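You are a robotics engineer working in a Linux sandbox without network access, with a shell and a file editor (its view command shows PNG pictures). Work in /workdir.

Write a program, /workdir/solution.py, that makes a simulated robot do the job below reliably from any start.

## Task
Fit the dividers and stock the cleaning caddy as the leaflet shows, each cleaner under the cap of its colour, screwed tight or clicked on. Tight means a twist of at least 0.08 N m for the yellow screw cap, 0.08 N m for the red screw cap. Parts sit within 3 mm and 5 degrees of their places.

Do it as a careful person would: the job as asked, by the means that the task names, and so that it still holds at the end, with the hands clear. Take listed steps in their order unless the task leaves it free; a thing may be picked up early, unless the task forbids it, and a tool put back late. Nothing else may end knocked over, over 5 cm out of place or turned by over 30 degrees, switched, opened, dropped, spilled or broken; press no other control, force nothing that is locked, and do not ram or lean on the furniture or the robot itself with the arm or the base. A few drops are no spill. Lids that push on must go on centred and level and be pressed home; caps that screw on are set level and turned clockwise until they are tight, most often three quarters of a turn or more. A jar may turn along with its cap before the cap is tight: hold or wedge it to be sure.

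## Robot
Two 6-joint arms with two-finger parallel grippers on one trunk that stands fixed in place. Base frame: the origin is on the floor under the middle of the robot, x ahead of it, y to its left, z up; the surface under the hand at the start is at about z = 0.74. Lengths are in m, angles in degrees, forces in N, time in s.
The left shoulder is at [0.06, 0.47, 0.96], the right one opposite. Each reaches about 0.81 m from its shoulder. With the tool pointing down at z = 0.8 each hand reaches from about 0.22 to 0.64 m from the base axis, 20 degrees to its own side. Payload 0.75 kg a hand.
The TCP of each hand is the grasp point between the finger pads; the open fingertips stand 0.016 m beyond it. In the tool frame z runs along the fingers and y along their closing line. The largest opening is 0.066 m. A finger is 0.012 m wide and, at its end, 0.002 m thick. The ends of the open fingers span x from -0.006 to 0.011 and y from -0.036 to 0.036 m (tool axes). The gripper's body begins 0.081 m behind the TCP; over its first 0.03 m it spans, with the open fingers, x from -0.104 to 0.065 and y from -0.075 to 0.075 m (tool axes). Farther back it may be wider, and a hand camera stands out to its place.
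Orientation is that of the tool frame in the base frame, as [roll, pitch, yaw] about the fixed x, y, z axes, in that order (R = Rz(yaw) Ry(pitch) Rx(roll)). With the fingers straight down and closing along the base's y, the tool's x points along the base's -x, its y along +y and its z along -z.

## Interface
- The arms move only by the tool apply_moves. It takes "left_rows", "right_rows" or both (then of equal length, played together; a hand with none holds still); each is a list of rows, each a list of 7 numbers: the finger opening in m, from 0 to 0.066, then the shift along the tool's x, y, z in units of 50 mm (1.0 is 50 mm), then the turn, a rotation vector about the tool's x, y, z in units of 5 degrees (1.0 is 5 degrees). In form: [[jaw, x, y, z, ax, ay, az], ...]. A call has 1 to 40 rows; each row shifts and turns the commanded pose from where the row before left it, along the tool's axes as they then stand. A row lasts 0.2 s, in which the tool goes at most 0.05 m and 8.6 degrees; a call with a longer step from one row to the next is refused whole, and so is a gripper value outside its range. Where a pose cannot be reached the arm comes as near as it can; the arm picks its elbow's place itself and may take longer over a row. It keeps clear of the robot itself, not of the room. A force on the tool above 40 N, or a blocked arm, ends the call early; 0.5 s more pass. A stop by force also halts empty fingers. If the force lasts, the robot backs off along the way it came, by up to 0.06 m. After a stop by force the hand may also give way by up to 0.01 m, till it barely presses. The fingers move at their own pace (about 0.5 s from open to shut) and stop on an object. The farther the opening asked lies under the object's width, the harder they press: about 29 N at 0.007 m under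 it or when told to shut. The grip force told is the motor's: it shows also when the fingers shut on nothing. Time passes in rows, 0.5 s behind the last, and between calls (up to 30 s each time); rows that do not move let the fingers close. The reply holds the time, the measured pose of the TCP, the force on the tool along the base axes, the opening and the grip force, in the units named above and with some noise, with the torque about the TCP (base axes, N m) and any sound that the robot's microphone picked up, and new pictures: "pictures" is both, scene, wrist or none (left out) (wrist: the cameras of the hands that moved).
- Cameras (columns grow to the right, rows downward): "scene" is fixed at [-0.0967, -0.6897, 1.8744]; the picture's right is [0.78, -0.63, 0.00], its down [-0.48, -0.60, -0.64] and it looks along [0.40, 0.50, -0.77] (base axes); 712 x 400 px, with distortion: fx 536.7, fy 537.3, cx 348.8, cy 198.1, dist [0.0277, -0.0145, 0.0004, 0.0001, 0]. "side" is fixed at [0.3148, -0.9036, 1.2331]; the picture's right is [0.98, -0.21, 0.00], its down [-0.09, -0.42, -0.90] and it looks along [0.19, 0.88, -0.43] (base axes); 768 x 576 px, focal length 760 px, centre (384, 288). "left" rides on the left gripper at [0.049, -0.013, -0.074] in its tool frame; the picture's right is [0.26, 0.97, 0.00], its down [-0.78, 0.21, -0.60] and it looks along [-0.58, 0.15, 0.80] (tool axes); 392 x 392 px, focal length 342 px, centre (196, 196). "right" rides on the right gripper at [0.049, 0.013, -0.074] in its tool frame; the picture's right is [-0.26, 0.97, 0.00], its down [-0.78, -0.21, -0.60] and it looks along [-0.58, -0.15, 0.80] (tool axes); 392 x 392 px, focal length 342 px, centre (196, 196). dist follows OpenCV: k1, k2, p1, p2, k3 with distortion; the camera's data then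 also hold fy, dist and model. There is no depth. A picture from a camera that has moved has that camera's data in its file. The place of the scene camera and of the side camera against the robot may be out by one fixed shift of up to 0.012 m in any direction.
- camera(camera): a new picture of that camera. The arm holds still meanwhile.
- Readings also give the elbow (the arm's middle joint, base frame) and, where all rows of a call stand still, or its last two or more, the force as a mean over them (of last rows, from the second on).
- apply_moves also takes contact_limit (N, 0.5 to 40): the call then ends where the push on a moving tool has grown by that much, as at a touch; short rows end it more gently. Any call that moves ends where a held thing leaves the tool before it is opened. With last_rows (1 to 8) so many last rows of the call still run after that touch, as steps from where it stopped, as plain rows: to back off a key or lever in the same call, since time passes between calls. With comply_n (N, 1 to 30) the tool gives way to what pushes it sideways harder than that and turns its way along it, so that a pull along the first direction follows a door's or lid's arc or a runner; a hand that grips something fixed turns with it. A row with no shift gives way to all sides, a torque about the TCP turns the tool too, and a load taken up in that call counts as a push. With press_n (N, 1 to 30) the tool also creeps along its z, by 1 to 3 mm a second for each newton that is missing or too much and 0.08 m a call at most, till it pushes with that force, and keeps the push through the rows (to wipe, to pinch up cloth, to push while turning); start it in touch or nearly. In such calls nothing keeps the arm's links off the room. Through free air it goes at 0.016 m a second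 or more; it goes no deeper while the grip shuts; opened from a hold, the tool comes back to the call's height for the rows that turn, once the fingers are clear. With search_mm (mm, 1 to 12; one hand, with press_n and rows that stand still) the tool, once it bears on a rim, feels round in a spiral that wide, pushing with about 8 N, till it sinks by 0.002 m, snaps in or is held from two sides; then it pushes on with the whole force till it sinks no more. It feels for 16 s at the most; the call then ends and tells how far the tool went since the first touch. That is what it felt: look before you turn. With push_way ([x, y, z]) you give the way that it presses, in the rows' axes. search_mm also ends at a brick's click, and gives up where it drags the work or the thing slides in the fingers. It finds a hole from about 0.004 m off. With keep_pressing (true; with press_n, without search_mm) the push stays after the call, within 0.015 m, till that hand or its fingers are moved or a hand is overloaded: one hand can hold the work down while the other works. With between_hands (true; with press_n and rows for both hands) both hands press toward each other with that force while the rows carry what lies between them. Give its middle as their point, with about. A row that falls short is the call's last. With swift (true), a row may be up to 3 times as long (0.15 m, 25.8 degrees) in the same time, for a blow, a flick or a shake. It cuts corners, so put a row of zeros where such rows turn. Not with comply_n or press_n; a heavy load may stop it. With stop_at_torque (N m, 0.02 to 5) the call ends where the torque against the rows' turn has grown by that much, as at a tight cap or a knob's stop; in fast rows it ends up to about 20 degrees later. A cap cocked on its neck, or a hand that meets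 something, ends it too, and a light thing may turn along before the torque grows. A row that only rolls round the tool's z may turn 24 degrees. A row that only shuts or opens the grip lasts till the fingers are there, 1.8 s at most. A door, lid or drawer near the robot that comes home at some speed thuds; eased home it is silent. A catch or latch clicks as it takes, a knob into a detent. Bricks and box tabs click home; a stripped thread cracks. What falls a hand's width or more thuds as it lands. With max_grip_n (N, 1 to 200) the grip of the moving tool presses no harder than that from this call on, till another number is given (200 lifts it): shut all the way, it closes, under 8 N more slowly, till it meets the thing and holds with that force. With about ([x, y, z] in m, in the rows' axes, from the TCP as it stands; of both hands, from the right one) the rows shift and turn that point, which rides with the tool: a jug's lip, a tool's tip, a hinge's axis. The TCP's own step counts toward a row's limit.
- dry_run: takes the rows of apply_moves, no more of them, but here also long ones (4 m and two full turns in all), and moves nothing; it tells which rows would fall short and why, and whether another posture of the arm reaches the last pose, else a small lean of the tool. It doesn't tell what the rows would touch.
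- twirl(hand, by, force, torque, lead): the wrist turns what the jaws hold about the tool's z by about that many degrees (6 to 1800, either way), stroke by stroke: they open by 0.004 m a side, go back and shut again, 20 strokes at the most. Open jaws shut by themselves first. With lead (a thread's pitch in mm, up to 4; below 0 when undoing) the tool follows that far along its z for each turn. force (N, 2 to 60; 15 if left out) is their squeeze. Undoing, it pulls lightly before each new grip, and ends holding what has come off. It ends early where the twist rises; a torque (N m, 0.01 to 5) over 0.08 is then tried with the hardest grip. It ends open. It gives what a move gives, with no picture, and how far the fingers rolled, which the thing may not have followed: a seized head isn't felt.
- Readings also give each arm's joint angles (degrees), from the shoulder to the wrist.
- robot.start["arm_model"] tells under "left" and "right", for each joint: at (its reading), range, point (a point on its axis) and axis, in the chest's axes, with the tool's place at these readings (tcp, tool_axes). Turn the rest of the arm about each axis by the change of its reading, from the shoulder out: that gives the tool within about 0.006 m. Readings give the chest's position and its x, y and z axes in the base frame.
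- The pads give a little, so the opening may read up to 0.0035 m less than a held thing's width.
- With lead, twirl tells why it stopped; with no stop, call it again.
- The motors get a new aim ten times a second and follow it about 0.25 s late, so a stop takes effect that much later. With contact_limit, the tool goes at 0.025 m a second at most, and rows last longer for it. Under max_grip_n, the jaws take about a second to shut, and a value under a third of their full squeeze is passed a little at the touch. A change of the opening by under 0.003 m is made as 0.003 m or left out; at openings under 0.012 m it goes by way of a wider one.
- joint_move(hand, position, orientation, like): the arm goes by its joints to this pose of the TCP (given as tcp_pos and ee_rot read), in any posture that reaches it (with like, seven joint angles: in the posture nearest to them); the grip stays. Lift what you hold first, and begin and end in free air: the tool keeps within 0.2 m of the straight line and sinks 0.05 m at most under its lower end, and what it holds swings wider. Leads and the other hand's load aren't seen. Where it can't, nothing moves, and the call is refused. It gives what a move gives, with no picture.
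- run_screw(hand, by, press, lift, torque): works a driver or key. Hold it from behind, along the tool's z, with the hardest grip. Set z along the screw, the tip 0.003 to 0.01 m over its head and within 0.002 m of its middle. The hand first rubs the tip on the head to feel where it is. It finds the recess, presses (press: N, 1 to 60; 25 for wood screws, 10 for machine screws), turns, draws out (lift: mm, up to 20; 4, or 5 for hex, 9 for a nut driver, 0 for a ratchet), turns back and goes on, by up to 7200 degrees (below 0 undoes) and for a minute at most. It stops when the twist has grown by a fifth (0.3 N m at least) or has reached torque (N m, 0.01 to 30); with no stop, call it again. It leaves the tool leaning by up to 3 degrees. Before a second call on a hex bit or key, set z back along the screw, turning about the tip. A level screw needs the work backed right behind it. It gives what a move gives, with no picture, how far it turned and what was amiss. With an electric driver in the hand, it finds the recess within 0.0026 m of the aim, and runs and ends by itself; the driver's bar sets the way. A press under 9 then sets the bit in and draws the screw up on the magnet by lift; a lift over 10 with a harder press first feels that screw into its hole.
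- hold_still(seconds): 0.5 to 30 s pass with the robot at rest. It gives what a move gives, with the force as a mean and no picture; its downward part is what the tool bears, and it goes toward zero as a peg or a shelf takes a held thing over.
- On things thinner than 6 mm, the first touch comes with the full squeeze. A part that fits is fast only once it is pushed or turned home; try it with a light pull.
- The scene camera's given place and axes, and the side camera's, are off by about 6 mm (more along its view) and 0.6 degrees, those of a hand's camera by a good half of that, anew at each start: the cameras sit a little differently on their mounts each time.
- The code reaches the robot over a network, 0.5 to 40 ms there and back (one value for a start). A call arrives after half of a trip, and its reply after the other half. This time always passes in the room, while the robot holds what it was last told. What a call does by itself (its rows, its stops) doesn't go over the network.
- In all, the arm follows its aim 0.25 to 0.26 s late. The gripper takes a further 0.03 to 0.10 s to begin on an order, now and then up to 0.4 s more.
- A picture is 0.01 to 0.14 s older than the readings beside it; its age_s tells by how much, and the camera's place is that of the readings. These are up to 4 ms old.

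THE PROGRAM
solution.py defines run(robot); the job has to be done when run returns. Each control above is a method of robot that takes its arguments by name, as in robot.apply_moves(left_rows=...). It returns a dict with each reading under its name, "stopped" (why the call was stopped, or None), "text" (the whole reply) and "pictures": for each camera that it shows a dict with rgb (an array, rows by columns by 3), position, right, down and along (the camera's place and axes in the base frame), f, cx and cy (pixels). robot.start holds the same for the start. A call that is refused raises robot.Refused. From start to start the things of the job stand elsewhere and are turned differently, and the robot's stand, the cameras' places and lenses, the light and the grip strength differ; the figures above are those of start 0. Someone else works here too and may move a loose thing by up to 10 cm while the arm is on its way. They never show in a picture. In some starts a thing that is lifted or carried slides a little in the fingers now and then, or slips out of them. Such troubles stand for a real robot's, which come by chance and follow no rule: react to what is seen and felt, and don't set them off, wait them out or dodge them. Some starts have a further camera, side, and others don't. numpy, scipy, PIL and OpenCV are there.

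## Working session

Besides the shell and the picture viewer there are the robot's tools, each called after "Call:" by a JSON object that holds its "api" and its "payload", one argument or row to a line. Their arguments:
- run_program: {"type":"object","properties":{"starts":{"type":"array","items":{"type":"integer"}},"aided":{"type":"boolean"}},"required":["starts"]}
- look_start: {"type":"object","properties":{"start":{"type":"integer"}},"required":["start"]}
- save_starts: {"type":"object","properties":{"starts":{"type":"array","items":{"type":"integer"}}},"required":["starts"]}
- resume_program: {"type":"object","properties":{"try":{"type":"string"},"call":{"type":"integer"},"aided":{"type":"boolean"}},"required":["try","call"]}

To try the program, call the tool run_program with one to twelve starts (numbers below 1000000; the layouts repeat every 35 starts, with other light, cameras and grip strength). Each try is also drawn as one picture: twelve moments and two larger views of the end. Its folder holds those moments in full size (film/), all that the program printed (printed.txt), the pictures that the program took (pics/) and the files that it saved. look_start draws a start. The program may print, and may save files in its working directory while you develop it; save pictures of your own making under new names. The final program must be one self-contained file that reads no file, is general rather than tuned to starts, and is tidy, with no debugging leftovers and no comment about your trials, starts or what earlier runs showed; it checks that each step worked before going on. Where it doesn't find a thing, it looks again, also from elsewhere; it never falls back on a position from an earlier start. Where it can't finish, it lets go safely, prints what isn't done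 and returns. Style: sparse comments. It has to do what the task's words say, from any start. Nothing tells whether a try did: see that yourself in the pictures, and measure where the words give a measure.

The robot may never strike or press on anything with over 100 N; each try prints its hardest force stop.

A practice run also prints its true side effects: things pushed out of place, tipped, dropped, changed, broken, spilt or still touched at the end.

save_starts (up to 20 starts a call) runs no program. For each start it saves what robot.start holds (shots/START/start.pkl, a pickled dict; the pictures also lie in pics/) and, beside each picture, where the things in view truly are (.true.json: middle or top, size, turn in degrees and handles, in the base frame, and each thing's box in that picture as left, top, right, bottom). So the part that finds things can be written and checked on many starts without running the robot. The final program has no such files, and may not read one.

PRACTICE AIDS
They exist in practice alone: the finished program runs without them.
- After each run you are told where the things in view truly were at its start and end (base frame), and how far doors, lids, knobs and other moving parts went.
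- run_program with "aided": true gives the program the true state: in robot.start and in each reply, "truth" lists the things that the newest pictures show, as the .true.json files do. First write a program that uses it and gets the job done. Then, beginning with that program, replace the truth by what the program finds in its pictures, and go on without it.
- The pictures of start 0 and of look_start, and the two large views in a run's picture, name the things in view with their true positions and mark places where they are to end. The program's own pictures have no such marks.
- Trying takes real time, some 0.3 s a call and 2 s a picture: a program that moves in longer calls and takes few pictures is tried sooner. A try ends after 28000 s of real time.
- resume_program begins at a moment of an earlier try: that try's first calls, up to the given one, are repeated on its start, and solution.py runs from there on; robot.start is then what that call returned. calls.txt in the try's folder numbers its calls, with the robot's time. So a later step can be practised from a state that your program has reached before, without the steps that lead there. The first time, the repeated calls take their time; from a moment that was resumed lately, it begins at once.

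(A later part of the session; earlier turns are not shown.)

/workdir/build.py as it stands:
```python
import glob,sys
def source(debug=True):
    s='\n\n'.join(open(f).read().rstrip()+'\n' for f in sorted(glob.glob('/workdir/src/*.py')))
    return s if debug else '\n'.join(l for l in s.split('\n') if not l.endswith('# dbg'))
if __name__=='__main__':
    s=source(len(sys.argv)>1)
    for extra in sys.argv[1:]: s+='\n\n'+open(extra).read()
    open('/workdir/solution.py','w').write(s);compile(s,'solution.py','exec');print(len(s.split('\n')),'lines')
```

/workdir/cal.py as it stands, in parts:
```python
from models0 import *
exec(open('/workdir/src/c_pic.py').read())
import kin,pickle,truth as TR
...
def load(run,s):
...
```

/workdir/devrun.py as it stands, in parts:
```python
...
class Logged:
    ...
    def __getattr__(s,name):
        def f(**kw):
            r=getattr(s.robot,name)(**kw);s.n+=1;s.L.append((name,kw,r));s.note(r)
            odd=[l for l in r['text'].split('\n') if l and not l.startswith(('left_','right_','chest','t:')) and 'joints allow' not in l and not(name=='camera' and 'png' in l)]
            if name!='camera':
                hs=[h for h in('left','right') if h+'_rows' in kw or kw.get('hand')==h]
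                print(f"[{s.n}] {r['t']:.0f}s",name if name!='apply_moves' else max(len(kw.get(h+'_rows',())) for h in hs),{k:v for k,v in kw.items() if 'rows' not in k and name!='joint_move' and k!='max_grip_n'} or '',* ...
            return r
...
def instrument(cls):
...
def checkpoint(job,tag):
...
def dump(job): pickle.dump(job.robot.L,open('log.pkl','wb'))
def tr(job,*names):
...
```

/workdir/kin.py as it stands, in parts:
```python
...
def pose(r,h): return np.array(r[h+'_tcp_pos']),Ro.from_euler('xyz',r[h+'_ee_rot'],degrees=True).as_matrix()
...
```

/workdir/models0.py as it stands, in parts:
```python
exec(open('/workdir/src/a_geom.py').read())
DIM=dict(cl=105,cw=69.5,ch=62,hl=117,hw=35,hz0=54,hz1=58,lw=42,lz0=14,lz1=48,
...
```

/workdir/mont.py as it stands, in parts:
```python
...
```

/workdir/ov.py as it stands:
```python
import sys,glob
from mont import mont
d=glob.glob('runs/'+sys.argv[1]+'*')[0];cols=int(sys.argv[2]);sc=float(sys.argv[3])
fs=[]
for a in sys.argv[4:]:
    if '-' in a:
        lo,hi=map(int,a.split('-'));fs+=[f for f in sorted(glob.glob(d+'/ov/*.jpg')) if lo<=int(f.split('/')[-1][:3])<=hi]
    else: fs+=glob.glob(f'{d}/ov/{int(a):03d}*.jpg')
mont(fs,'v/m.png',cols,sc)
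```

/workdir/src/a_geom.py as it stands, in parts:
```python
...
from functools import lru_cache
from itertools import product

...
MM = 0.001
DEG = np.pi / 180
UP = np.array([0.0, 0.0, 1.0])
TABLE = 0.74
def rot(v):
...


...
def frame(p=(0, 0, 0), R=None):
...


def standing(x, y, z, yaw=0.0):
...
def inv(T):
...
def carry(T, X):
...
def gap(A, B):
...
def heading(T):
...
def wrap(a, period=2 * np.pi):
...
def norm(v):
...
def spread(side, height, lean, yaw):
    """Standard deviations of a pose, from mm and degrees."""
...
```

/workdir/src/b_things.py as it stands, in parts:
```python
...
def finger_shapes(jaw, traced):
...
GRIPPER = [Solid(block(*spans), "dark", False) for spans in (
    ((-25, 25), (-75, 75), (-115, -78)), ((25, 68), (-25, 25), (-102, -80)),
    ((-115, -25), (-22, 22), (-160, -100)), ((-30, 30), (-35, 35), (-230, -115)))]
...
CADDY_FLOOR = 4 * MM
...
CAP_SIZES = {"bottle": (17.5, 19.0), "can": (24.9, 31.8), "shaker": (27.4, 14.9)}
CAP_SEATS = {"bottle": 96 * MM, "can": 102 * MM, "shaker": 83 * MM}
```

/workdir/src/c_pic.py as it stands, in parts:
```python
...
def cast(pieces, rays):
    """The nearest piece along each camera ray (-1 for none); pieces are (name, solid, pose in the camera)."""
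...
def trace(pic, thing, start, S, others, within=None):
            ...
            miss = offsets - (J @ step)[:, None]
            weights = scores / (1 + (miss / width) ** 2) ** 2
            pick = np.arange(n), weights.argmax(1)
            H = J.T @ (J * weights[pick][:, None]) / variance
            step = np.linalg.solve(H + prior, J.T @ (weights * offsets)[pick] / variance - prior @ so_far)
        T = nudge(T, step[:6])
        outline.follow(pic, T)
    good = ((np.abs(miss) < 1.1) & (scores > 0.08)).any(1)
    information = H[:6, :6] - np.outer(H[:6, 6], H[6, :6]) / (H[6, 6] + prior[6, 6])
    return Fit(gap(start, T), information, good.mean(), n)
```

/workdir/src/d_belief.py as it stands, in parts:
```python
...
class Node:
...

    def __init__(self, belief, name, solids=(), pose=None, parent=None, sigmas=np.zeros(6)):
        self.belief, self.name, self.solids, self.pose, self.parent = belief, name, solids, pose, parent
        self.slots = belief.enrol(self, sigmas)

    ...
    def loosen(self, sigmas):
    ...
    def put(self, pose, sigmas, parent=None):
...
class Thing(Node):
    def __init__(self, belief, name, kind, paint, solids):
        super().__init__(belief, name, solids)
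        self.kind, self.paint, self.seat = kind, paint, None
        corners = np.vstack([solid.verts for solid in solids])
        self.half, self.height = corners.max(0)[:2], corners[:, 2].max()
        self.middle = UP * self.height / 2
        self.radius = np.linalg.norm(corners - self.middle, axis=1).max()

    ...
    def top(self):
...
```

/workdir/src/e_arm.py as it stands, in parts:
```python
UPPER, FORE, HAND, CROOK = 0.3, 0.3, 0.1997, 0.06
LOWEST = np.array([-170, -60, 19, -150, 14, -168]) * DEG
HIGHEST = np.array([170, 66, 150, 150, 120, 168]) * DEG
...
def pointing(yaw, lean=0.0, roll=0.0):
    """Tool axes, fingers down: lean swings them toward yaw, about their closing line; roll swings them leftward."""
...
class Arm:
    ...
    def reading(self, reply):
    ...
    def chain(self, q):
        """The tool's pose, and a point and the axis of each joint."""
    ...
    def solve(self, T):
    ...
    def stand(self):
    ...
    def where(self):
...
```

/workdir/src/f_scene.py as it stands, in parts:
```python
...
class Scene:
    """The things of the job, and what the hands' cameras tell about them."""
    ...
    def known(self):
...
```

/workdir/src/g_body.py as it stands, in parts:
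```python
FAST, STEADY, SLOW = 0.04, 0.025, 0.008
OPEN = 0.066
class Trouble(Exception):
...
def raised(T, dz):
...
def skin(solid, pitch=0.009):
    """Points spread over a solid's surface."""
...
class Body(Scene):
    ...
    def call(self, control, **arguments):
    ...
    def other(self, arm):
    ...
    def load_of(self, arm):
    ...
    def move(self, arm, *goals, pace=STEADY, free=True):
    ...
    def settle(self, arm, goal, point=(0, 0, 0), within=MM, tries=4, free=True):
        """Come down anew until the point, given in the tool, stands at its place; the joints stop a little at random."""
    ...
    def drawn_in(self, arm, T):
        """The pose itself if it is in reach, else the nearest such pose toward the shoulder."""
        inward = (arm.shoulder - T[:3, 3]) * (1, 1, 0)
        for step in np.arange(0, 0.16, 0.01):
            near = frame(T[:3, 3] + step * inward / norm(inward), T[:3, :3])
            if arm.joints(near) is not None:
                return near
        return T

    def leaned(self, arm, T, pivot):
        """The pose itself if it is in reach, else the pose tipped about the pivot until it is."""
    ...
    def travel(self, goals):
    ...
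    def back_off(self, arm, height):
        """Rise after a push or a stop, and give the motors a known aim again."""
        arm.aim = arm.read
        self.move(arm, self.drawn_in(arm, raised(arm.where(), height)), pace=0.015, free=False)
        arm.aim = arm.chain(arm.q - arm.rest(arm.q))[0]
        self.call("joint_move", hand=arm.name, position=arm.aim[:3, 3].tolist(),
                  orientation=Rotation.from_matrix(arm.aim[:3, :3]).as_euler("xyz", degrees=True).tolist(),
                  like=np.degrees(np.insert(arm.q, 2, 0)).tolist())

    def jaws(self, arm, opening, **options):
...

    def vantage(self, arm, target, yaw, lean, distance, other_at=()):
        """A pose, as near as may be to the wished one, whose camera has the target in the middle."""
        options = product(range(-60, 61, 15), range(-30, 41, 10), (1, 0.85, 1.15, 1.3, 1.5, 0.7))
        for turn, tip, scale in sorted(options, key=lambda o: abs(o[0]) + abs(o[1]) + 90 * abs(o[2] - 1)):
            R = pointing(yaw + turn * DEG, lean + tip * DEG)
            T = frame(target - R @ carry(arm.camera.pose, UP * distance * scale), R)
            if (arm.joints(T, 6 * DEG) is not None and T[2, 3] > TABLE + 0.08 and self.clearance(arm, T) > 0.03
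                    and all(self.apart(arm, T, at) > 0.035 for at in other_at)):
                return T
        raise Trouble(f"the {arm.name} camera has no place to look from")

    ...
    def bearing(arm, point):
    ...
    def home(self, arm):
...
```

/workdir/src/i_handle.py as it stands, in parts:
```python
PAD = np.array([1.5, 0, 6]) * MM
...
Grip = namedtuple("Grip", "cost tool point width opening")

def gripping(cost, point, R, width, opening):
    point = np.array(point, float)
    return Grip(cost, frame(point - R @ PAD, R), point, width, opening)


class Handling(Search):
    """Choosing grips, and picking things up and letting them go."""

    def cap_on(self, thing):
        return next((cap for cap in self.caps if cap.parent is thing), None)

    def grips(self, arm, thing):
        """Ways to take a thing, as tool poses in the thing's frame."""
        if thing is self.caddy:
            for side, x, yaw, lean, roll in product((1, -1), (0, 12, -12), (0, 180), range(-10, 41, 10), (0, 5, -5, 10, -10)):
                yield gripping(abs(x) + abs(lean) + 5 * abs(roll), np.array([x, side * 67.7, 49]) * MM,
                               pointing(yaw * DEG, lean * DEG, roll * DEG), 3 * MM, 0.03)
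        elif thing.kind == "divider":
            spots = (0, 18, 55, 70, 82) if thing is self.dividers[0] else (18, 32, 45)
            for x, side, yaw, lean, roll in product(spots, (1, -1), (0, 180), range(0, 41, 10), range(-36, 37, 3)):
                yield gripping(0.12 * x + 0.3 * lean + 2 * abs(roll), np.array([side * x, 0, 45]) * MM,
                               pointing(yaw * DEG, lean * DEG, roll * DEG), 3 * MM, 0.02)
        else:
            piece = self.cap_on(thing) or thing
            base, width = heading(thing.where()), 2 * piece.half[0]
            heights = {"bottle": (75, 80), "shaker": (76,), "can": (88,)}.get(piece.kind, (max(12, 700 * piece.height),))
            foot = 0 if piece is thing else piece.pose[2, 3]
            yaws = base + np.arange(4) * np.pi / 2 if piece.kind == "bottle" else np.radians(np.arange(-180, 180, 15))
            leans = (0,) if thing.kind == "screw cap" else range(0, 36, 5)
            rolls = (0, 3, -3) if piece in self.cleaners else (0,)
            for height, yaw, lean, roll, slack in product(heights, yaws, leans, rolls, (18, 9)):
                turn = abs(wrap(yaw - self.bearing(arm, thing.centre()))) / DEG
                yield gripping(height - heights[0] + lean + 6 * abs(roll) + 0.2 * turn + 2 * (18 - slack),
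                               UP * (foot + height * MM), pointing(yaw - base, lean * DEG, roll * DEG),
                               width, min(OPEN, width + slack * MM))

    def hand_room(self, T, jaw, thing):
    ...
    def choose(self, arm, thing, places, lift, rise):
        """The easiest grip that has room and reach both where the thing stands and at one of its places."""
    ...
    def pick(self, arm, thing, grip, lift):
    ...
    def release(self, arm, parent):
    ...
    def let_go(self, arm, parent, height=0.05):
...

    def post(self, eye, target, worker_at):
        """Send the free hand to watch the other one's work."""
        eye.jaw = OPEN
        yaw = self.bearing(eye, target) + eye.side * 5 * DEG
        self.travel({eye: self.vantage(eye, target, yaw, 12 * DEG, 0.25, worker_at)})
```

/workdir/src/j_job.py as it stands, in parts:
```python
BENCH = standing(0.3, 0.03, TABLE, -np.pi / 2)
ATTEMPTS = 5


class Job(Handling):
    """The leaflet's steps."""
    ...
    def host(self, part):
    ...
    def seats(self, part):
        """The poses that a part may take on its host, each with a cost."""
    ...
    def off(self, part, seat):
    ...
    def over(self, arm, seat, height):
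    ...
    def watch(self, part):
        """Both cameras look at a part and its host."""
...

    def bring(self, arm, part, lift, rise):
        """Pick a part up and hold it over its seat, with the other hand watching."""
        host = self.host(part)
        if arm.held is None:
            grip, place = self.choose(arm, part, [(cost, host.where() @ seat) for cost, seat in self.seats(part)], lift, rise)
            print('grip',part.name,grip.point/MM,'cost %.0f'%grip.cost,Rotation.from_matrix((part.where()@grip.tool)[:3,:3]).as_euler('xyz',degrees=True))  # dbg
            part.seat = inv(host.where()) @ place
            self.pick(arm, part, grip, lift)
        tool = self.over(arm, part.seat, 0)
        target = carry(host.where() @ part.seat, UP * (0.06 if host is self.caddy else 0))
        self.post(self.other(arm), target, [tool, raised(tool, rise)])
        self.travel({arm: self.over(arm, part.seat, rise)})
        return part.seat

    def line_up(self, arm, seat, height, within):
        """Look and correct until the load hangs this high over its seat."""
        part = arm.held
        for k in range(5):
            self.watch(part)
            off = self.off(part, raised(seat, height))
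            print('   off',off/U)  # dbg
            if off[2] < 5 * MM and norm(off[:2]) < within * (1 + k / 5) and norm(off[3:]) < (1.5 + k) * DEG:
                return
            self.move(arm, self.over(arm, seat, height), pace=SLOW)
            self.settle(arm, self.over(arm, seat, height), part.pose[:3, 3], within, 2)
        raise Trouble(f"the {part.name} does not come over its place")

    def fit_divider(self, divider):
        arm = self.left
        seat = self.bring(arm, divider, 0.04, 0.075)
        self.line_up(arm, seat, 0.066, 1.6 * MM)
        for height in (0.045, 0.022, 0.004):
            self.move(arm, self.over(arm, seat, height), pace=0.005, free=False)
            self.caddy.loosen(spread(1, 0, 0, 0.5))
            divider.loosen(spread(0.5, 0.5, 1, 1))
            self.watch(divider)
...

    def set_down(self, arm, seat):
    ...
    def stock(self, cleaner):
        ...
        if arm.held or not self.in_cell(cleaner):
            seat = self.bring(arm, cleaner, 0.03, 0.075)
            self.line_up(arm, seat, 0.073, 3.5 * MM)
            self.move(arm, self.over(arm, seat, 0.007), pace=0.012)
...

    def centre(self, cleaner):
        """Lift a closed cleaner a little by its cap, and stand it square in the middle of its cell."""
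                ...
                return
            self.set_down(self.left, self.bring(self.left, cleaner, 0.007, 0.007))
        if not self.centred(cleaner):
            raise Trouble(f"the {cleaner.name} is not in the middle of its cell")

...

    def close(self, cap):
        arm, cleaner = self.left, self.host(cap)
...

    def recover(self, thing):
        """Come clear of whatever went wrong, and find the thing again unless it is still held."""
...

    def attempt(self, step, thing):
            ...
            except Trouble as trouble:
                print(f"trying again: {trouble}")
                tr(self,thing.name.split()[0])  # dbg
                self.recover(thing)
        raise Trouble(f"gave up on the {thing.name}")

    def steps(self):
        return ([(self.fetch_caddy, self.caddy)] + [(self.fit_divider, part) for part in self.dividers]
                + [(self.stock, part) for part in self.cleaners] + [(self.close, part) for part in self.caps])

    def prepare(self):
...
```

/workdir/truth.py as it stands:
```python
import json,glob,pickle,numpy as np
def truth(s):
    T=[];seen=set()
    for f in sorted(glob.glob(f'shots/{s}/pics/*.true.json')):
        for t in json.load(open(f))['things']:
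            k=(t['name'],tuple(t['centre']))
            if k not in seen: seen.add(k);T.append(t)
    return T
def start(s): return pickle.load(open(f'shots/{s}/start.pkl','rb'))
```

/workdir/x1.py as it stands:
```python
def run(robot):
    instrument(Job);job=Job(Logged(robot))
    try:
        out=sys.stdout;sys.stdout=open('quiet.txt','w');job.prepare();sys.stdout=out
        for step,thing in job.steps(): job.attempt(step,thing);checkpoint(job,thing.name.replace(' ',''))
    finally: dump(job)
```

```bash
cd /workdir && awk '/checkpoint shortdivider2/{f=1} f{print} /checkpoint yellowbottle/{exit}' runs/019_start4/printed.txt | cut -c1-230 | head -48; grep -n "twirl" runs/019_start4/printed.txt | cut -c1-900
```

```text
=== checkpoint shortdivider2 call 124
grip yellow bottle [  0.00   0.00  75.00] cost 33 [-179.92  14.92 -89.52]
[125] 150s 12  r [0.4947, -0.4567, 0.8946] w0.0657 g0.0 F[-4.3, 0.1, 0.3]  
   [126] right sees yellow_bot:0.91 caddy:0.90 blue_can:0.66 orange_can:0.80 green_shak:0.57 purple_sha:0.63 red_bottle:0.96 purple_cap:0.82
[127] 151s 2  r [0.4936, -0.4543, 0.8818] w0.0657 g0.1 F[1.2, 0.6, 1.3]  
        miss [  0.22   1.60   0.44   0.19  -0.11   0.55]
[128] 153s 7  r [0.4941, -0.4554, 0.8293] w0.0657 g0.1 F[1.7, -0.3, 1.5]  
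        miss [  0.19   1.18  -0.25  -0.11  -0.03  -0.25]
[129] 155s 1  r [0.494, -0.4555, 0.8284] w0.052 g29.6 F[1.3, -0.7, 4.0]  
[130] 156s 3  r [0.493, -0.4553, 0.857] w0.0518 g30.1 F[0.6, -0.6, -5.6]  
        miss [ -0.81  -0.26  -1.29  -0.09   0.21   0.19]
[131] 158s 8  l [0.2078, 0.2403, 0.9552] w0.0655 g0.0 F[1.8, -3.3, 0.9]  
[132] 165s 31  r [0.3376, 0.1017, 0.904] w0.0518 g30.0 F[-1.3, -2.4, -1.1]  
   [133] left sees caddy:0.58 yellow_bot:0.85 long_divid:0.58 short_divi:0.80 short_divi:0.72 blue_cap:0.94 purple_cap:1.00
   [134] right sees yellow_bot:0.46 purple_cap:0.94
   off [  3.68  -0.44   2.27  -0.95  -1.83  -0.58]
[135] 167s 2  r [0.3369, 0.0984, 0.8722] w0.0518 g30.2 F[7.8, 12.8, -4.8]  
        miss [  0.89  -3.22 -30.78  -2.24   1.01  -0.67]
[136] 168s 11  r [0.3307, 0.0891, 0.8376] w0.0518 g29.7 F[-3.5, -6.8, -2.1] stopped in row 5 (right hand): the force on the tool passed its limit at 40 N (the readings are from after the stop); the commanded pose is now the measur
trying again: stopped on the way: stopped in row 5 (right hand): the force on the tool passed its limit at 40 N (the readings are from after the stop); the commanded pose is now the measured one
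      TRUE yellow bottle [0.326, 0.088, 0.805] yaw=-89.0 tilt=5 foot_top_z=[0.746, 0.865]
      TRUE yellow screw cap [0.464, 0.342, 0.749] yaw=-139.0 tilt=0 foot_top_z=[0.74, 0.759]
[138] 169s 1  l [0.2074, 0.2411, 0.9551] w0.0655 g0.0 F[-0.4, 0.5, -0.5]  ['stops so far: 1, the hardest at 40 N']
[139] 170s 3  l [0.2064, 0.2412, 0.9868] w0.0655 g0.0 F[-0.1, 0.0, -3.5]  ['stops so far: 1, the hardest at 40 N']
        miss [ -1.24   0.03   1.79   0.09   0.06  -0.03]
[140] 171s joint_move  l [0.2057, 0.2414, 0.9853] w0.0655 g0.0 F[0.4, -0.8, 0.1]  ['stops so far: 1, the hardest at 40 N']
[141] 171s 1  l [0.2057, 0.2414, 0.9852] w0.0655 g0.1 F[0.4, 0.7, 0.6]  ['stops so far: 1, the hardest at 40 N']
[142] 173s 6  r [0.3257, 0.0797, 0.9175] w0.0518 g29.7 F[2.5, 4.6, -4.6]  ['stops so far: 1, the hardest at 40 N']
        miss [ -0.46   0.44  20.76   2.22  -0.97   0.23]
[143] 174s joint_move  r [0.3242, 0.0765, 0.9158] w0.0518 g30.0 F[5.8, 11.9, -3.3]  ['stops so far: 1, the hardest at 40 N']
[144] 175s 1  l [0.2067, 0.2411, 0.9497] w0.0655 g0.0 F[-0.1, -0.2, 2.0]  ['stops so far: 1, the hardest at 40 N']
[145] 176s 2  r [0.3339, 0.0995, 0.9169] w0.0518 g29.8 F[-4.1, -8.6, -3.2]  ['stops so far: 1, the hardest at 40 N']
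   [146] left sees caddy:0.57 yellow_bot:0.74 long_divid:0.43 short_divi:0.69 short_divi:0.82 blue_cap:0.97 purple_cap:1.00
   [147] right sees yellow_bot:0.45
   off [  2.60  16.96  14.94   1.83  -0.59   0.12]
[148] 177s 3  r [0.331, 0.0876, 0.8963] w0.0518 g29.5 F[6.2, 11.3, -3.4]  ['stops so far: 1, the hardest at 40 N']
        miss [ -0.70   1.70  -6.06   0.02   0.03   0.07]
[149] 179s 5  r [0.3314, 0.088, 0.9027] w0.0518 g29.6 F[4.0, 7.0, -3.3]  ['stops so far: 1, the hardest at 40 N']
        miss [ -0.32   2.18   0.34   0.40  -0.26  -0.02]
   [150] left sees caddy:0.55 yellow_bot:0.83 long_divid:0.30 short_divi:0.88 short_divi:0.80 blue_cap:0.94 purple_cap:1.00
   [151] right sees yellow_bot:0.44 yellow_cap:0.94 purple_cap:0.92
   off [ -0.80   1.84   0.99  -0.05  -0.14  -0.15]
[152] 181s 6  r [0.3332, 0.0879, 0.8408] w0.0518 g30.0 F[0.5, 0.8, -0.7]  ['stops so far: 1, the hardest at 40 N']
        miss [  0.44   2.40   4.72   0.50  -0.11   0.31]
   [153] left sees caddy:0.69 yellow_bot:0.65 long_divid:0.39 short_divi:0.95 short_divi:0.96 blue_cap:0.94 purple_cap:0.97
   [154] right sees yellow_bot:0.44 yellow_cap:0.91 orange_cap:0.95
   off [  0.59   2.68   5.69   0.69   0.35   0.25]
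[155] 182s 1  r [0.333, 0.0859, 0.8348] w0.0518 g29.3 F[0.7, 1.6, -1.3]  ['stops so far: 1, the hardest at 40 N']
527:[338] 444s twirl {'hand': 'left', 'by': 720, 'force': 15, 'torque': 0.15, 'lead': 3} l [0.3392, 0.0887, 0.8657] w0.0661 g0.2 F[-1.2, 1.3, -0.7] the twist at the wrist rose to the torque asked for ['stops so far: 1, the hardest at 40 N', 'fingers rolled: 668.0', 'strokes: 6', 'stopped: the twist at the wrist rose to the torque asked for']
```

```bash
cd /workdir && cat > t17.py <<'E'
from lib import *
L=pickle.load(open(glob.glob('runs/'+sys.argv[1]+'*')[0]+'/log.pkl','rb'))
for n in map(int,sys.argv[2:]):
    name,kw,r=L[n]
    print(n,name,r.get('t'))
    for h in('left','right'):
        if h+'_rows' in kw:
            rows=np.array(kw[h+'_rows'])
            print('  rows',len(rows),'sum mm',rows[:,1:4].sum(0)*50,'deg',rows[:,4:].sum(0)*5)
            if len(rows)<12: print(np.c_[rows[:,1:4]*50,rows[:,4:]*5])
            print('  ',r[h+'_joint angles'],r[h+'_tcp_pos'],r[h+'_ee_rot'])
    print('  ',[l for l in r['text'].split('\n') if not l.startswith(('left_','right_','chest','t:'))])
E
python3 t17.py 019 132 135 136 142 145 148 149 | cut -c1-330
```

```text
132 apply_moves 165.3
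  rows 31 sum mm [-537.05 189.35 122.30] deg [ -3.56  -0.85  -1.06]
   [61.4, 64.5, 0.0, 13.8, 8.6, 88.6, -25.4] [0.3376, 0.1017, 0.904] [177.9, 15.5, -92.8]
   ["right joints allow a turn about the tool's z of: [200.0, -150.0]"]
135 apply_moves 166.7
  rows 2 sum mm [  1.84   1.21  -2.63] deg [ -1.88  -1.18   0.33]
[[  0.69   0.61  -3.39  -0.95  -0.72   0.26]
 [  1.14   0.60   0.76  -0.93  -0.46   0.07]]
   [60.7, 63.9, 0.0, 21.1, 10.7, 84.4, -26.2] [0.3369, 0.0984, 0.8722] [175.0, 14.3, -93.8]
   ["right joints allow a turn about the tool's z of: [200.0, -140.0]"]
136 apply_moves 168.0
  rows 11 sum mm [ -7.29   3.83 -14.06] deg [  0.50  -1.16  -0.77]
[[ -0.17   1.19  -2.85   0.38  -0.30  -0.09]
 [ -0.25   1.57  -4.64   0.03  -0.32  -0.09]
 [ -0.30   1.48  -4.64   0.05  -0.31  -0.10]
 [ -0.27   1.25  -4.63   0.10  -0.28  -0.11]
 [ -0.32   1.23  -4.63   0.10  -0.28  -0.12]
 [ -0.37   1.21  -4.63   0.10  -0.28  -0.12]
 [ -0.42   1.18  -4.62   0.10  -0.28  -0.12]
 [ -0.46   1.16  -4.62   0.10  -0.28  -0.12]
 [  0.95  -2.54  15.24  -0.51   1.09   0.32]
 [ -2.76  -1.86   2.98   0.03   0.03  -0.10]
 [ -2.92  -2.04   2.97   0.03   0.04  -0.12]]
   [60.7, 63.5, 0.0, 28.1, 10.8, 81.2, -26.9] [0.3307, 0.0891, 0.8376] [173.4, 11.2, -94.1]
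   ["right joints allow a turn about the tool's z of: [200.0, -140.0]", 'stops so far: 1, the hardest at 40 N', 'stopped in row 5 (right hand): the force on the tool passed its limit at 40 N (the readings are from after the stop); the commanded pose is now the measured one']
142 apply_moves 173.1
  rows 6 sum mm [-16.48  13.88 -102.38] deg [  1.78  -4.23  -0.93]
[[ -4.85   3.67 -24.32   0.59  -1.60  -0.27]
 [ -5.55   3.40 -24.21   0.59  -1.60  -0.27]
 [ -0.14   1.92 -11.91   0.06   0.02  -0.04]
 [ -0.21   1.89 -11.91   0.05   0.02  -0.04]
 [ -5.22   1.05 -18.09   0.50  -1.07  -0.27]
 [ -0.51   1.95 -11.95   0.00   0.00  -0.05]]
   [60.7, 53.5, 0.0, 32.6, 10.9, 84.2, -26.6] [0.3257, 0.0797, 0.9175] [174.4, 13.5, -93.6]
   ["right joints allow a turn about the tool's z of: [200.0, -140.0]", 'stops so far: 1, the hardest at 40 N']
145 apply_moves 175.6
  rows 2 sum mm [-18.69 -10.99  22.43] deg [  1.48  -2.47  -0.90]
[[ -6.58  -4.58  14.71   0.73  -0.94  -0.44]
 [-12.11  -6.41   7.72   0.75  -1.54  -0.45]]
   [60.9, 57.3, 0.0, 26.0, 11.0, 82.6, -27.0] [0.3339, 0.0995, 0.9169] [176.4, 17.6, -92.8]
   ["right joints allow a turn about the tool's z of: [200.0, -140.0]", 'stops so far: 1, the hardest at 40 N']
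148 apply_moves 177.1
  rows 3 sum mm [ 13.80  -1.32  -3.37] deg [  0.17   0.48   0.30]
[[  1.64  -1.39 -10.20   0.35  -0.76  -0.05]
 [  6.16  -0.09   3.39  -0.05   0.64   0.17]
 [  6.00   0.16   3.45  -0.13   0.60   0.17]]
   [60.7, 53.4, 0.0, 37.2, 10.9, 77.2, -28.0] [0.331, 0.0876, 0.8963] [175.8, 15.9, -93.2]
   ["right joints allow a turn about the tool's z of: [200.0, -140.0]", 'stops so far: 1, the hardest at 40 N']
149 apply_moves 178.6
  rows 5 sum mm [ -1.34   0.19  -5.23] deg [  0.08  -0.34  -0.02]
[[ -5.90   1.13  -9.21   0.22  -0.90  -0.10]
 [ -0.26  -0.76  -4.48   0.09   0.03   0.09]
 [ -0.44  -0.32  -4.40   0.08   0.03  -0.00]
 [  4.36   0.23   9.41  -0.27   0.51   0.11]
 [  0.90  -0.09   3.45  -0.04  -0.01  -0.11]]
   [60.7, 53.0, 0.0, 36.8, 10.9, 77.5, -27.9] [0.3314, 0.088, 0.9027] [176.1, 16.3, -93.2]
   ["right joints allow a turn about the tool's z of: [200.0, -140.0]", 'stops so far: 1, the hardest at 40 N']
```

```bash
cd /workdir && ls runs/019_start4/ov | tail -22 | tr '\n' ' '; python3 ov.py 019 3 1.0 153 154 319 320 335 336
```

```text
284l.jpg 285r.jpg 287l.jpg 288r.jpg 290l.jpg 291r.jpg 300l.jpg 301r.jpg 303r.jpg 310l.jpg 311r.jpg 313l.jpg 314r.jpg 319l.jpg 320r.jpg 322l.jpg 329l.jpg 330r.jpg 332l.jpg 333r.jpg 335l.jpg 336r.jpg 
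```

View /workdir/v/m.png

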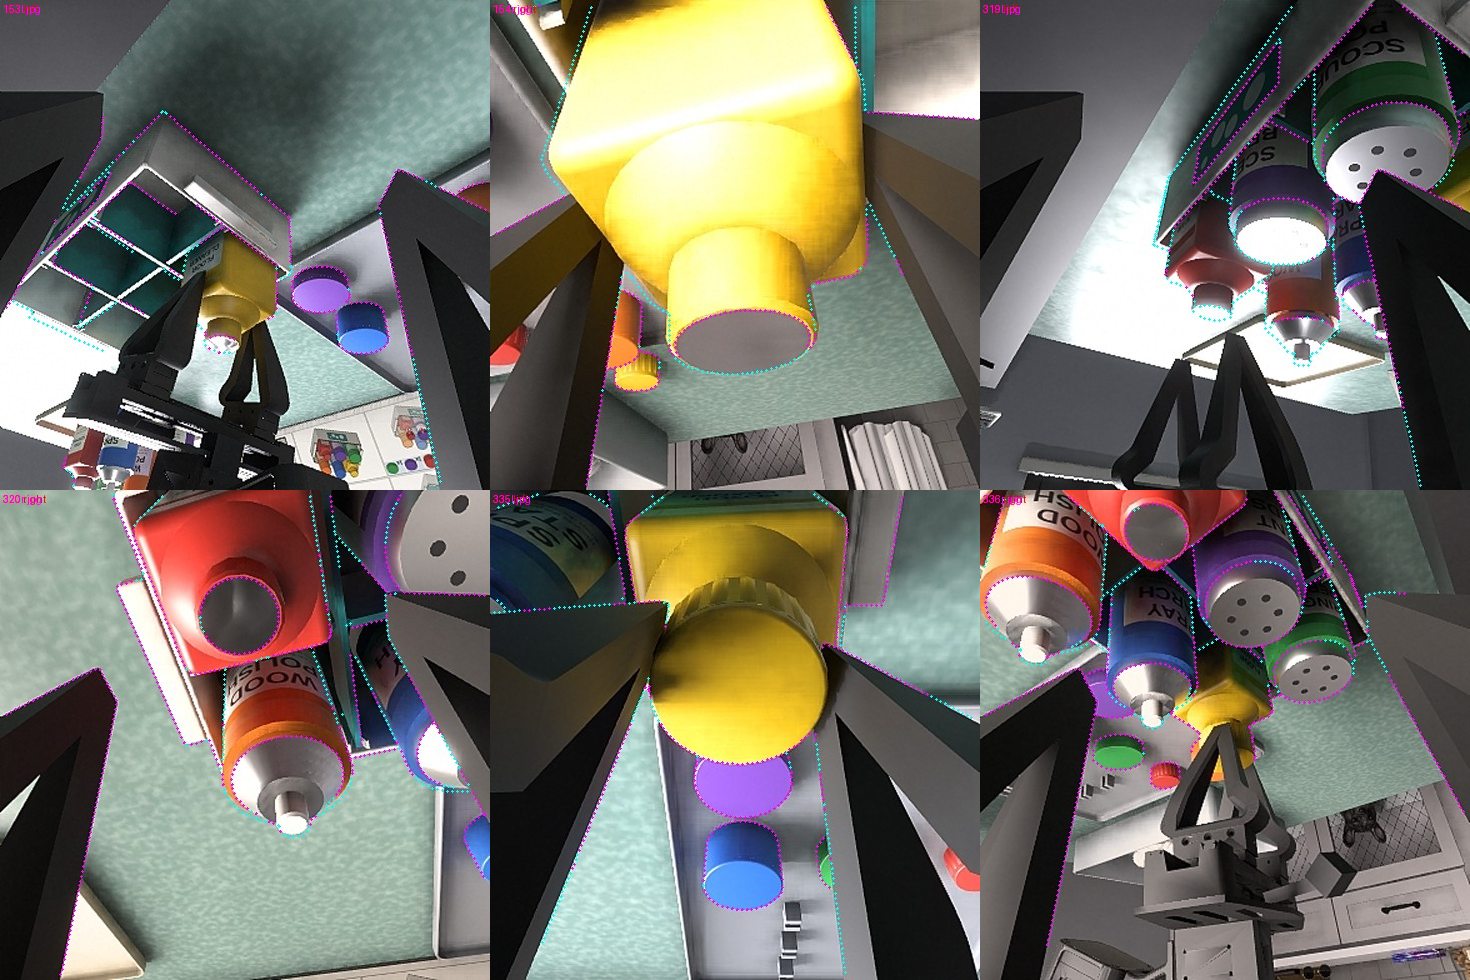

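```bash
cd /workdir && cat > t18.py <<'E'
from lib import *
def collect(run):
    L=pickle.load(open(glob.glob('runs/'+run+'*')[0]+'/log.pkl','rb'))
    sc=Scene(L[0][2]);out=[]
    aim={a:a.read for a in sc.arms}
    for n,(name,kw,r) in enumerate(L[1:],1):
        if name=='camera': continue
        for a in sc.arms:
            h=a.name
            if name=='apply_moves' and h+'_rows' in kw:
                for row in kw[h+'_rows']: aim[a]=aim[a]@frame(np.array(row[1:4])*.05,rot(np.array(row[4:])*5*DEG))
            if name=='joint_move' and kw['hand']==h: aim[a]=frame(kw['position'],Rotation.from_euler('xyz',kw['orientation'],degrees=True).as_matrix())
            if r['stopped'] or name=='twirl': aim[a]=a.reading(r);continue
            if h+'_rows' not in kw: continue
            q=a.solve(a.reading(r));qa=a.solve(aim[a])
            if q is None or qa is None or q[2]<25*DEG: continue
            T,p,ax=a.chain(q);F=np.array(r[h+'_contact_force']);M=np.array(r[h+'_wrist_torque'])
            tau=np.cross(ax,T[:3,3]-p)@F+ax@M
            out.append(np.r_[wrap(q-qa),tau,np.hypot(*(p[3]-a.shoulder)[:2]),n])
    return np.array(out)
D=np.vstack([collect(r) for r in sys.argv[1:]])
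for j in range(6):
    ok=abs(D[:,j])<4*DEG
    A=np.c_[D[ok,j],D[ok,12],np.ones(ok.sum())];c=np.linalg.lstsq(A,D[ok,6+j],rcond=None)[0]
    print(j,'k',c,'res',np.std(D[ok,6+j]-A@c),'sd tau',D[ok,6+j].std(),'range dq',np.percentile(D[ok,j],[2,50,98])/DEG)
E
python3 t18.py 019 018 017
```

```text
Traceback (most recent call last):
  File "/workdir/t18.py", line 21, in <module>
    D=np.vstack([collect(r) for r in sys.argv[1:]])
                 ~~~~~~~^^^
  File "/workdir/t18.py", line 3, in collect
    L=pickle.load(open(glob.glob('runs/'+run+'*')[0]+'/log.pkl','rb'))
                  ~~~~^^^^^^^^^^^^^^^^^^^^^^^^^^^^^^^^^^^^^^^^^^^^^^^
FileNotFoundError: [Errno 2] No such file or directory: 'runs/017_start3/log.pkl'
```

```bash
cd /workdir && ls runs/*/log.pkl; python3 t18.py 019 018
```

```text
runs/003_start0/log.pkl
runs/004_start0/log.pkl
runs/004_start3/log.pkl
runs/005_start30/log.pkl
runs/007_start0/log.pkl
runs/008_start0/log.pkl
runs/009_start1/log.pkl
runs/009_start2/log.pkl
runs/009_start4/log.pkl
runs/009_start5/log.pkl
runs/009_start7/log.pkl
runs/009_start9/log.pkl
runs/011_start1/log.pkl
runs/012_start1/log.pkl
runs/013_start1/log.pkl
runs/014_start2/log.pkl
runs/015_start3/log.pkl
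runs/018_start4/log.pkl
runs/019_start4/log.pkl
0 k [ 12.68  -0.05   0.01] res 0.2796372890444118 sd tau 0.28358789562164516 range dq [ -0.41  -0.00   0.36]
1 k [ 38.11  -2.65   0.75] res 1.552816456494433 sd tau 1.6674186415484364 range dq [ -0.81   0.35   2.63]
2 k [ 35.92   0.47  -0.37] res 1.223568478440009 sd tau 1.3096427589974446 range dq [ -1.36   0.03   1.56]
3 k [  3.48  -0.12   0.03] res 0.11279745449588488 sd tau 0.1159734875525411 range dq [ -0.62  -0.06   0.92]
4 k [  3.50   0.13  -0.05] res 0.8034087277072016 sd tau 0.8040335457818185 range dq [ -0.61   0.09   1.11]
5 k [  0.03   0.01  -0.01] res 0.024740594406695092 sd tau 0.024793112079538524 range dq [ -0.60   0.04   0.75]
```

```bash
cd /workdir && python3 - <<'E'
import re
def sub(f,a,b,n=1):
    s=open(f).read();assert s.count(a)>=1,(f,a);open(f,'w').write(s.replace(a,b) if n==0 else s.replace(a,b,n))
sub('src/e_arm.py','[-170, -60, 19,','[-170, -60, 27,')
# share: label zones and bare metal count only where they are found
sub('src/c_pic.py','''    information = H[:6, :6]''','''    plain = (outline.inner != "metal") & (np.abs(outline.X[:, 2] - thing.label[0]) >= thing.label[1])
    information = H[:6, :6]''')
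sub('src/c_pic.py','information, good.mean(), n)','information, good.sum() / max((good | plain).sum(), 0.4 * n), n)')
sub('src/d_belief.py','''    def __init__(self, belief, name, solids=(), pose=None''','''    label = (0, 0)

    def __init__(self, belief, name, solids=(), pose=None''')
sub('src/d_belief.py','''        self.middle = UP''','''        if kind in ("can", "shaker"):
            self.label = 0.4 * self.height, 0.27 * self.height
        self.middle = UP''')
sub('src/b_things.py','CAP_SEATS = {"bottle": 96 * MM,','CAP_RESTS = {"bottle": 104 * MM, "can": 104 * MM, "shaker": 86 * MM}\nCAP_SEATS = {"bottle": 98.5 * MM,')
# vantage with a measure of sight
sub('src/g_body.py','''    def vantage(self, arm, target, yaw, lean, distance, other_at=()):
        """A pose, as near as may be to the wished one, whose camera has the target in the middle."""
''','''    def vantages(self, arm, target, yaw, lean, distance, other_at=()):
        """Poses whose camera has the target in the middle, from the wished one outward."""
''')
sub('src/g_body.py','''                return T
        raise Trouble(f"the {arm.name} camera has no place to look from")
''','''                yield T

    def vantage(self, arm, *wish):
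        for T in self.vantages(arm, *wish):
            return T
        raise Trouble(f"the {arm.name} camera has no place to look from")
''')
sub('src/a_geom.py','from itertools import product','from itertools import islice, product')
s=open('src/i_handle.py').read()
s=s[:s.index('    def post(self')]+'''    def post(self, eye, target, worker_at):
        """Send the free hand to where its camera has a good sight of the other one's load."""
        eye.jaw, worker = OPEN, self.other(eye)
        tool, load = worker_at[0], self.load_of(worker)
        points = np.vstack([carry(tool @ inv(worker.where()) @ thing.where(), skin(solid, 0.015))
                            for thing in load for solid in thing.solids])
        points = points[points[:, 2] > points[:, 2].max() - 0.045]
        screens = [(finger_shapes(round(worker.width, 4), False) + GRIPPER, tool)]
        screens += [(thing.solids, thing.where()) for thing in self.known() if thing not in load]
        yaw = self.bearing(eye, target) + eye.side * (5 + (0, 25, -25)[self.setbacks % 3]) * DEG
        options = [(self.sight(carry(T, eye.camera.pose[:3, 3]), points, screens) - 0.004 * k, T)
                   for k, T in enumerate(islice(self.vantages(eye, target, yaw, 12 * DEG, 0.25, worker_at), 40))]
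        if not options:
            raise Trouble(f"the {eye.name} camera has no place to look from")
        print('   sights %.2f best %.2f'%(options[0][0],max(o[0] for o in options)),np.argmax([o[0] for o in options]))  # dbg
        self.travel({eye: max(options, key=lambda option: option[0])[1]})

    @staticmethod
    def sight(origin, points, screens):
        distance = np.linalg.norm(points - origin, axis=1)
        pieces = []
        for solids, T in screens:
            T = frame(-origin) @ T
            pieces += [(None, solid, T) for solid in solids]
        return (cast(pieces, (points - origin) / distance[:, None])[1] > distance).mean()
'''
s=s.replace('''def gripping(cost, point, R, width, opening):
    point = np.array(point, float)
    return Grip(cost, frame(point - R @ PAD, R), point, width, opening)''','''def gripping(cost, point, R, width, opening, pad=PAD):
    point = np.array(point, float)
    return Grip(cost, frame(point - R @ pad, R), point, width, opening)''')
s=s.replace('''width, min(OPEN, width + slack * MM))''','''width, min(OPEN, width + slack * MM), PAD * UP if piece.kind == "screw cap" else PAD)''')
s=s.replace('''    """Choosing grips, and picking things up and letting them go."""
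''','''    """Choosing grips, and picking things up and letting them go."""

    setbacks = 0
''')
open('src/i_handle.py','w').write(s)
sub('src/g_body.py','''        self.move(arm, self.drawn_in(arm, raised(arm.where(), height)), pace=0.015, free=False)
        arm.aim = arm.chain''','''        self.move(arm, self.drawn_in(arm, raised(arm.where(), height)), pace=0.015, free=False)
        self.take_aim(arm)

    def take_aim(self, arm):
        """Give the motors a known aim, where the arm stands."""
        arm.aim = arm.chain''')
sub('src/g_body.py','"""Rise after a push or a stop, and give the motors a known aim again."""','"""Rise after a push or a stop."""')
E
cat t16.py; python3 t16.py runs/009_start* runs/019* 2>&1 | tail -30
```

```text
from lib import *
for d in sys.argv[1:]:
    L=pickle.load(open(d+'/log.pkl','rb'));t0=time.time()
    job=Job(Replay(L))
    try: job.survey()
    except AssertionError as e: print(d,'replay',e);continue
    T=truth_of(L[:13]);bad=[]
    E=[]
    for th in job.known():
        t=true_pose(T,th)
        if t: E.append((th.name,(th.centre()-t['centre'])/MM))
    m=np.median([e for _,e in E],0)
    print(d,'missing',[t.name for t in job.things if t.pose is None],'label',job.label_known,'off',[(n,(e-m).round(0).tolist()) for n,e in E if norm((e-m)[:2])>4 or abs(e[2])>5],'%.0fs'%(time.time()-t0))
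runs/009_start1 missing [] label True off [('caddy', [8.0, 1.0, 0.0])] 5s
runs/009_start2 missing [] label True off [('yellow bottle', [-5.0, 1.0, -0.0]), ('orange can', [-4.0, -0.0, -1.0]), ('green shaker', [-4.0, 0.0, -2.0]), ('red bottle', [-4.0, 1.0, -1.0])] 6s
runs/009_start4 missing [] label True off [('yellow bottle', [-5.0, -0.0, -2.0]), ('blue can', [-4.0, 1.0, -0.0]), ('orange can', [-6.0, -0.0, 0.0]), ('green shaker', [-6.0, 0.0, -0.0]), ('purple shaker', [-5.0, -0.0, -0.0]), ('red bottle', [-5.0, 1.0, 0.0])] 6s
runs/009_start5 missing [] label False off [('yellow bottle', [1.0, -4.0, -1.0]), ('blue can', [2.0, -4.0, 1.0]), ('orange can', [0.0, -5.0, 1.0]), ('green shaker', [0.0, -5.0, -0.0]), ('purple shaker', [2.0, -5.0, 1.0]), ('red bottle', [2.0, -4.0, -1.0])] 5s
runs/009_start7 missing ['short divider 1'] label True off [('yellow bottle', [6.0, -1.0, -1.0]), ('orange can', [6.0, 2.0, -2.0]), ('green shaker', [7.0, 1.0, -2.0]), ('purple shaker', [4.0, 3.0, -2.0]), ('red bottle', [4.0, -0.0, -0.0])] 5s
runs/009_start9 missing [] label True off [('yellow bottle', [5.0, -1.0, 0.0]), ('orange can', [4.0, -1.0, -1.0]), ('green shaker', [6.0, -1.0, -1.0]), ('red bottle', [4.0, -1.0, -0.0])] 5s
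runs/019_start4 missing [] label True off [] 6s
```

```bash
cd /workdir && python3 - <<'E'
s=open('src/j_job.py').read()
a=s.index('    def close(self, cap):');b=s.index('    def recover(self, thing):')
new='''    def stroke_start(self, arm, cap, grip_at):
        """The tool's pose on a resting screw cap from which a stroke has the most room."""
        options = []
        for yaw in np.radians(np.arange(-180, 180, 10)):
            sweep = [frame(grip_at, pointing(yaw - turn)) for turn in np.linspace(0, STROKE, 7)]
            joints = [arm.joints(T, 5 * DEG) for T in sweep]
            if all(q is not None for q in joints) and np.abs(np.diff(joints, axis=0)).max() < 1:
                room = min(self.hand_room(T, OPEN, self.host(cap)) for T in sweep)
                options.append((min(room, 0.012) - 0.002 * abs(joints[3][5]), sweep))
        if not options:
            raise Trouble(f"the {cap.name} is out of reach")
        print('   stroke room',max(o[0] for o in options))  # dbg
        return max(options, key=lambda option: option[0])[1]

    def set_on(self, cap):
        """Lower a cap until it rests on its cleaner; the hand still holds it."""
        arm, cleaner = self.left, self.host(cap)
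        rest = CAP_RESTS[cleaner.kind] - CAP_SEATS[cleaner.kind]
        above = cleaner.height - CAP_SEATS[cleaner.kind]
        self.take(arm, cap, 0.03, above + 0.015)
        sweep = []
        if cap.kind == "screw cap":
            sweep = self.stroke_start(arm, cap, self.over(arm, cap.seat, rest)[:3, 3])
            cap.seat = standing(*cap.seat[:3, 3], heading(inv(cleaner.where()) @ sweep[0] @ cap.pose))
        self.bring(arm, above + 0.015, sweep)
        self.line_up(arm, cap.seat, above + 0.006, 1.3 * MM)
        self.move(arm, self.over(arm, cap.seat, rest - 0.002), pace=0.003, free=False)
        cleaner.loosen(spread(1, 0, 0.5, 1))
        cap.loosen(spread(0.5, 1, 1, 0))
        self.watch(cap)
        print('   off',self.off(cap,cap.seat)/U); tr(self,cap.paint)  # dbg

    def screw_on(self, cap):
        arm, bottle = self.left, self.host(cap)
        self.set_on(cap)
        start, width, stops = arm.where(), arm.width, 0
        for _ in range(14):
            reply = self.call("twirl", hand=arm.name, by=STROKE / DEG, force=15, torque=0.15, lead=3)
            arm.jaw, arm.held = OPEN, None
            cap.put(cap.seat, spread(1, 3, 2, 0), bottle)
            print('     drift',gap(start,arm.where())/U); tr(self,cap.paint)  # dbg
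            stops = stops + 1 if "torque asked" in (reply["stopped"] or "") else 0
            self.take_aim(arm)
            if stops == 3:
                break
            arm.jaw = width + 0.014
            self.move(arm, start, free=False)
        self.stand(bottle, CADDY_FLOOR, spread(3, 0.3, 0.2, 15))
        self.caddy.loosen(spread(1, 0, 0, 1))
        self.move(arm, self.drawn_in(arm, raised(arm.where(), 0.04)), pace=0.015)
        self.watch(cap)
        print('   END off',self.off(cap,cap.seat)/U); tr(self,cap.paint,'caddy')  # dbg
        self.centre(bottle)
        tr(self,cap.paint,'caddy')  # dbg

    def press(self, arm, force):
        before = arm.where()
        way = arm.where()[:3, :3].T @ -UP
        reply = self.call("apply_moves", **{arm.name + "_rows": [[arm.jaw] + [0] * 6] * 25}, press_n=force, push_way=way.tolist())
        print('     pressed',gap(before,arm.where())/U,reply['left_wrist_torque'])  # dbg
        return reply

    def click_on(self, cap):
        arm, cleaner = self.left, self.host(cap)
        self.set_on(cap)
        held = cap.paint in ("blue", "green")
        if held:
            self.press(arm, 25)
            tr(self,cap.paint)  # dbg
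            arm.aim = arm.read
            self.release(arm, cleaner)
            self.back_off(arm, 0.03)
        else:
            self.let_go(arm, cleaner, 0.03)
            tr(self,cap.paint)  # dbg
            R = pointing(heading(arm.where() @ frame(R=pointing(0).T)))
            tool = self.leaned(arm, frame(cap.top() - R @ TIP, R), cap.top())
            arm.jaw = 0.012
            self.move(arm, raised(tool, 0.015), pace=SLOW)
            self.move(arm, raised(tool, 0.004), pace=SLOW)
            self.settle(arm, raised(tool, 0.004), TIP)
            self.press(arm, 25)
            tr(self,cap.paint)  # dbg
            self.back_off(arm, 0.03)
        self.stand(cleaner, CADDY_FLOOR, spread(3, 0.3, 0.2, 1))
        cap.put(cap.seat, spread(1, 3, 2, 0), cleaner)
        self.jaws(arm, OPEN)
        self.watch(cap)
        print('   END off',self.off(cap,cap.seat)/U); tr(self,cap.paint,'caddy')  # dbg
        self.centre(cleaner)
        tr(self,cap.paint,'caddy')  # dbg

'''
s=s[:a]+new+s[b:]
a=s.index('    def bring(self');b=s.index('    def line_up(')
s=s[:a]+'''    def take(self, arm, part, lift, rise):
        """Pick a part up, unless it is in the hand already, by a grip that also suits its seat."""
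        if arm.held is None:
            T = self.host(part).where()
            grip, place = self.choose(arm, part, [(cost, T @ seat) for cost, seat in self.seats(part)], lift, rise)
            print('grip',part.name,grip.point/MM,'cost %.0f'%grip.cost,Rotation.from_matrix((part.where()@grip.tool)[:3,:3]).as_euler('xyz',degrees=True))  # dbg
            part.seat = inv(T) @ place
            self.pick(arm, part, grip, lift)

    def bring(self, arm, rise, sweep=()):
        """Hold the load over its seat, with the other hand watching."""
        part, tool = arm.held, self.over(arm, arm.held.seat, 0)
        target = carry(self.host(part).where() @ part.seat, UP * (0 if part in self.caps else 0.06))
        self.post(self.other(arm), target, [tool, raised(tool, rise), *sweep])
        self.travel({arm: self.over(arm, part.seat, rise)})

'''+s[b:]
s=s.replace('''        seat = self.bring(arm, divider, 0.04, 0.075)
''','''        self.take(arm, divider, 0.04, 0.075)
        self.bring(arm, 0.075)
        seat = divider.seat
''')
s=s.replace('''            seat = self.bring(arm, cleaner, 0.03, 0.075)
''','''            self.take(arm, cleaner, 0.03, 0.075)
            self.bring(arm, 0.075)
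            seat = cleaner.seat
''')
s=s.replace('''            self.set_down(self.left, self.bring(self.left, cleaner, 0.007, 0.007))
''','''            self.take(self.left, cleaner, 0.007, 0.007)
            self.bring(self.left, 0.007)
            self.set_down(self.left, cleaner.seat)
''')
s=s.replace('''[(self.close, part) for part in self.caps])''','''
                [(self.screw_on if part.kind == "screw cap" else self.click_on, part) for part in self.caps])''').replace("for part in self.cleaners] + \n","for part in self.cleaners]\n").replace('''
                [(self.screw_on''','''
                + [(self.screw_on''')
s=s.replace('ATTEMPTS = 5\n','ATTEMPTS = 5\nSTROKE = 100 * DEG\nTIP = np.array([3.5, 0, 14.9]) * MM\n')
s=s.replace('''                print(f"trying again: {trouble}")
''','''                print(f"trying again: {trouble}")
                self.setbacks += 1
''')
open('src/j_job.py','w').write(s)
s=open('devrun.py').read()
s+='''
def judge(job):
    if 'truth' not in job.robot.start: return
    T={}
    for c in('scene','left','right'):
        r=job.robot.robot.camera(camera=c);job.robot.n+=1;job.robot.L.append(('camera',{},r))
        for t in r.get('truth',()): T[(t['name'],tuple(t['centre']))]=t
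    c=[t for t in T.values() if 'caddy' in t['name']][0];F=standing(*c['centre'][:2],TABLE,c['yaw']*DEG)
    print('JUDGE caddy',c['centre'],c['yaw'],'est',job.caddy.centre(),heading(job.caddy.where())/DEG)
    for t in T.values():
        p=carry(inv(F),t['centre'])/MM
        if norm(p[:2])<130 and t is not c: print('JUDGE  %-18s'%t['name'],p,'yaw',int(wrap(t['yaw']-c['yaw'],360)),'tilt',t['tilt'],'foot',round((t['foot_top_z'][0]-TABLE)/MM))
'''
s=s.replace("if name!='camera':\n","if name!='camera':\n                odd=[l for l in odd if not l.startswith(('stops so far','stopped:'))]\n")
open('devrun.py','w').write(s)
open('x1.py','w').write('''def run(robot):
    instrument(Job);job=Job(Logged(robot))
    try:
        out=sys.stdout;sys.stdout=open('quiet.txt','w');job.prepare();sys.stdout=out
        for step,thing in job.steps():
            try: job.attempt(step,thing)
            except Trouble as e:
                print('GAVE UP',e)
                if thing not in job.caps or job.left.held: break
            checkpoint(job,thing.name.replace(' ',''))
            if thing is job.cleaners[-1]: judge(job)
        job.travel({a:job.home(a) for a in job.arms});judge(job)
    finally: dump(job)
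''')
E
grep -n "def steps" -A5 src/j_job.py; python3 build.py devrun.py x1.py
```

```text
302:    def steps(self):
303-        return ([(self.fetch_caddy, self.caddy)] + [(self.fit_divider, part) for part in self.dividers]
304-                + [(self.stock, part) for part in self.cleaners]
305-                + [(self.screw_on if part.kind == "screw cap" else self.click_on, part) for part in self.caps])
306-
307-    def prepare(self):
1729 lines
```

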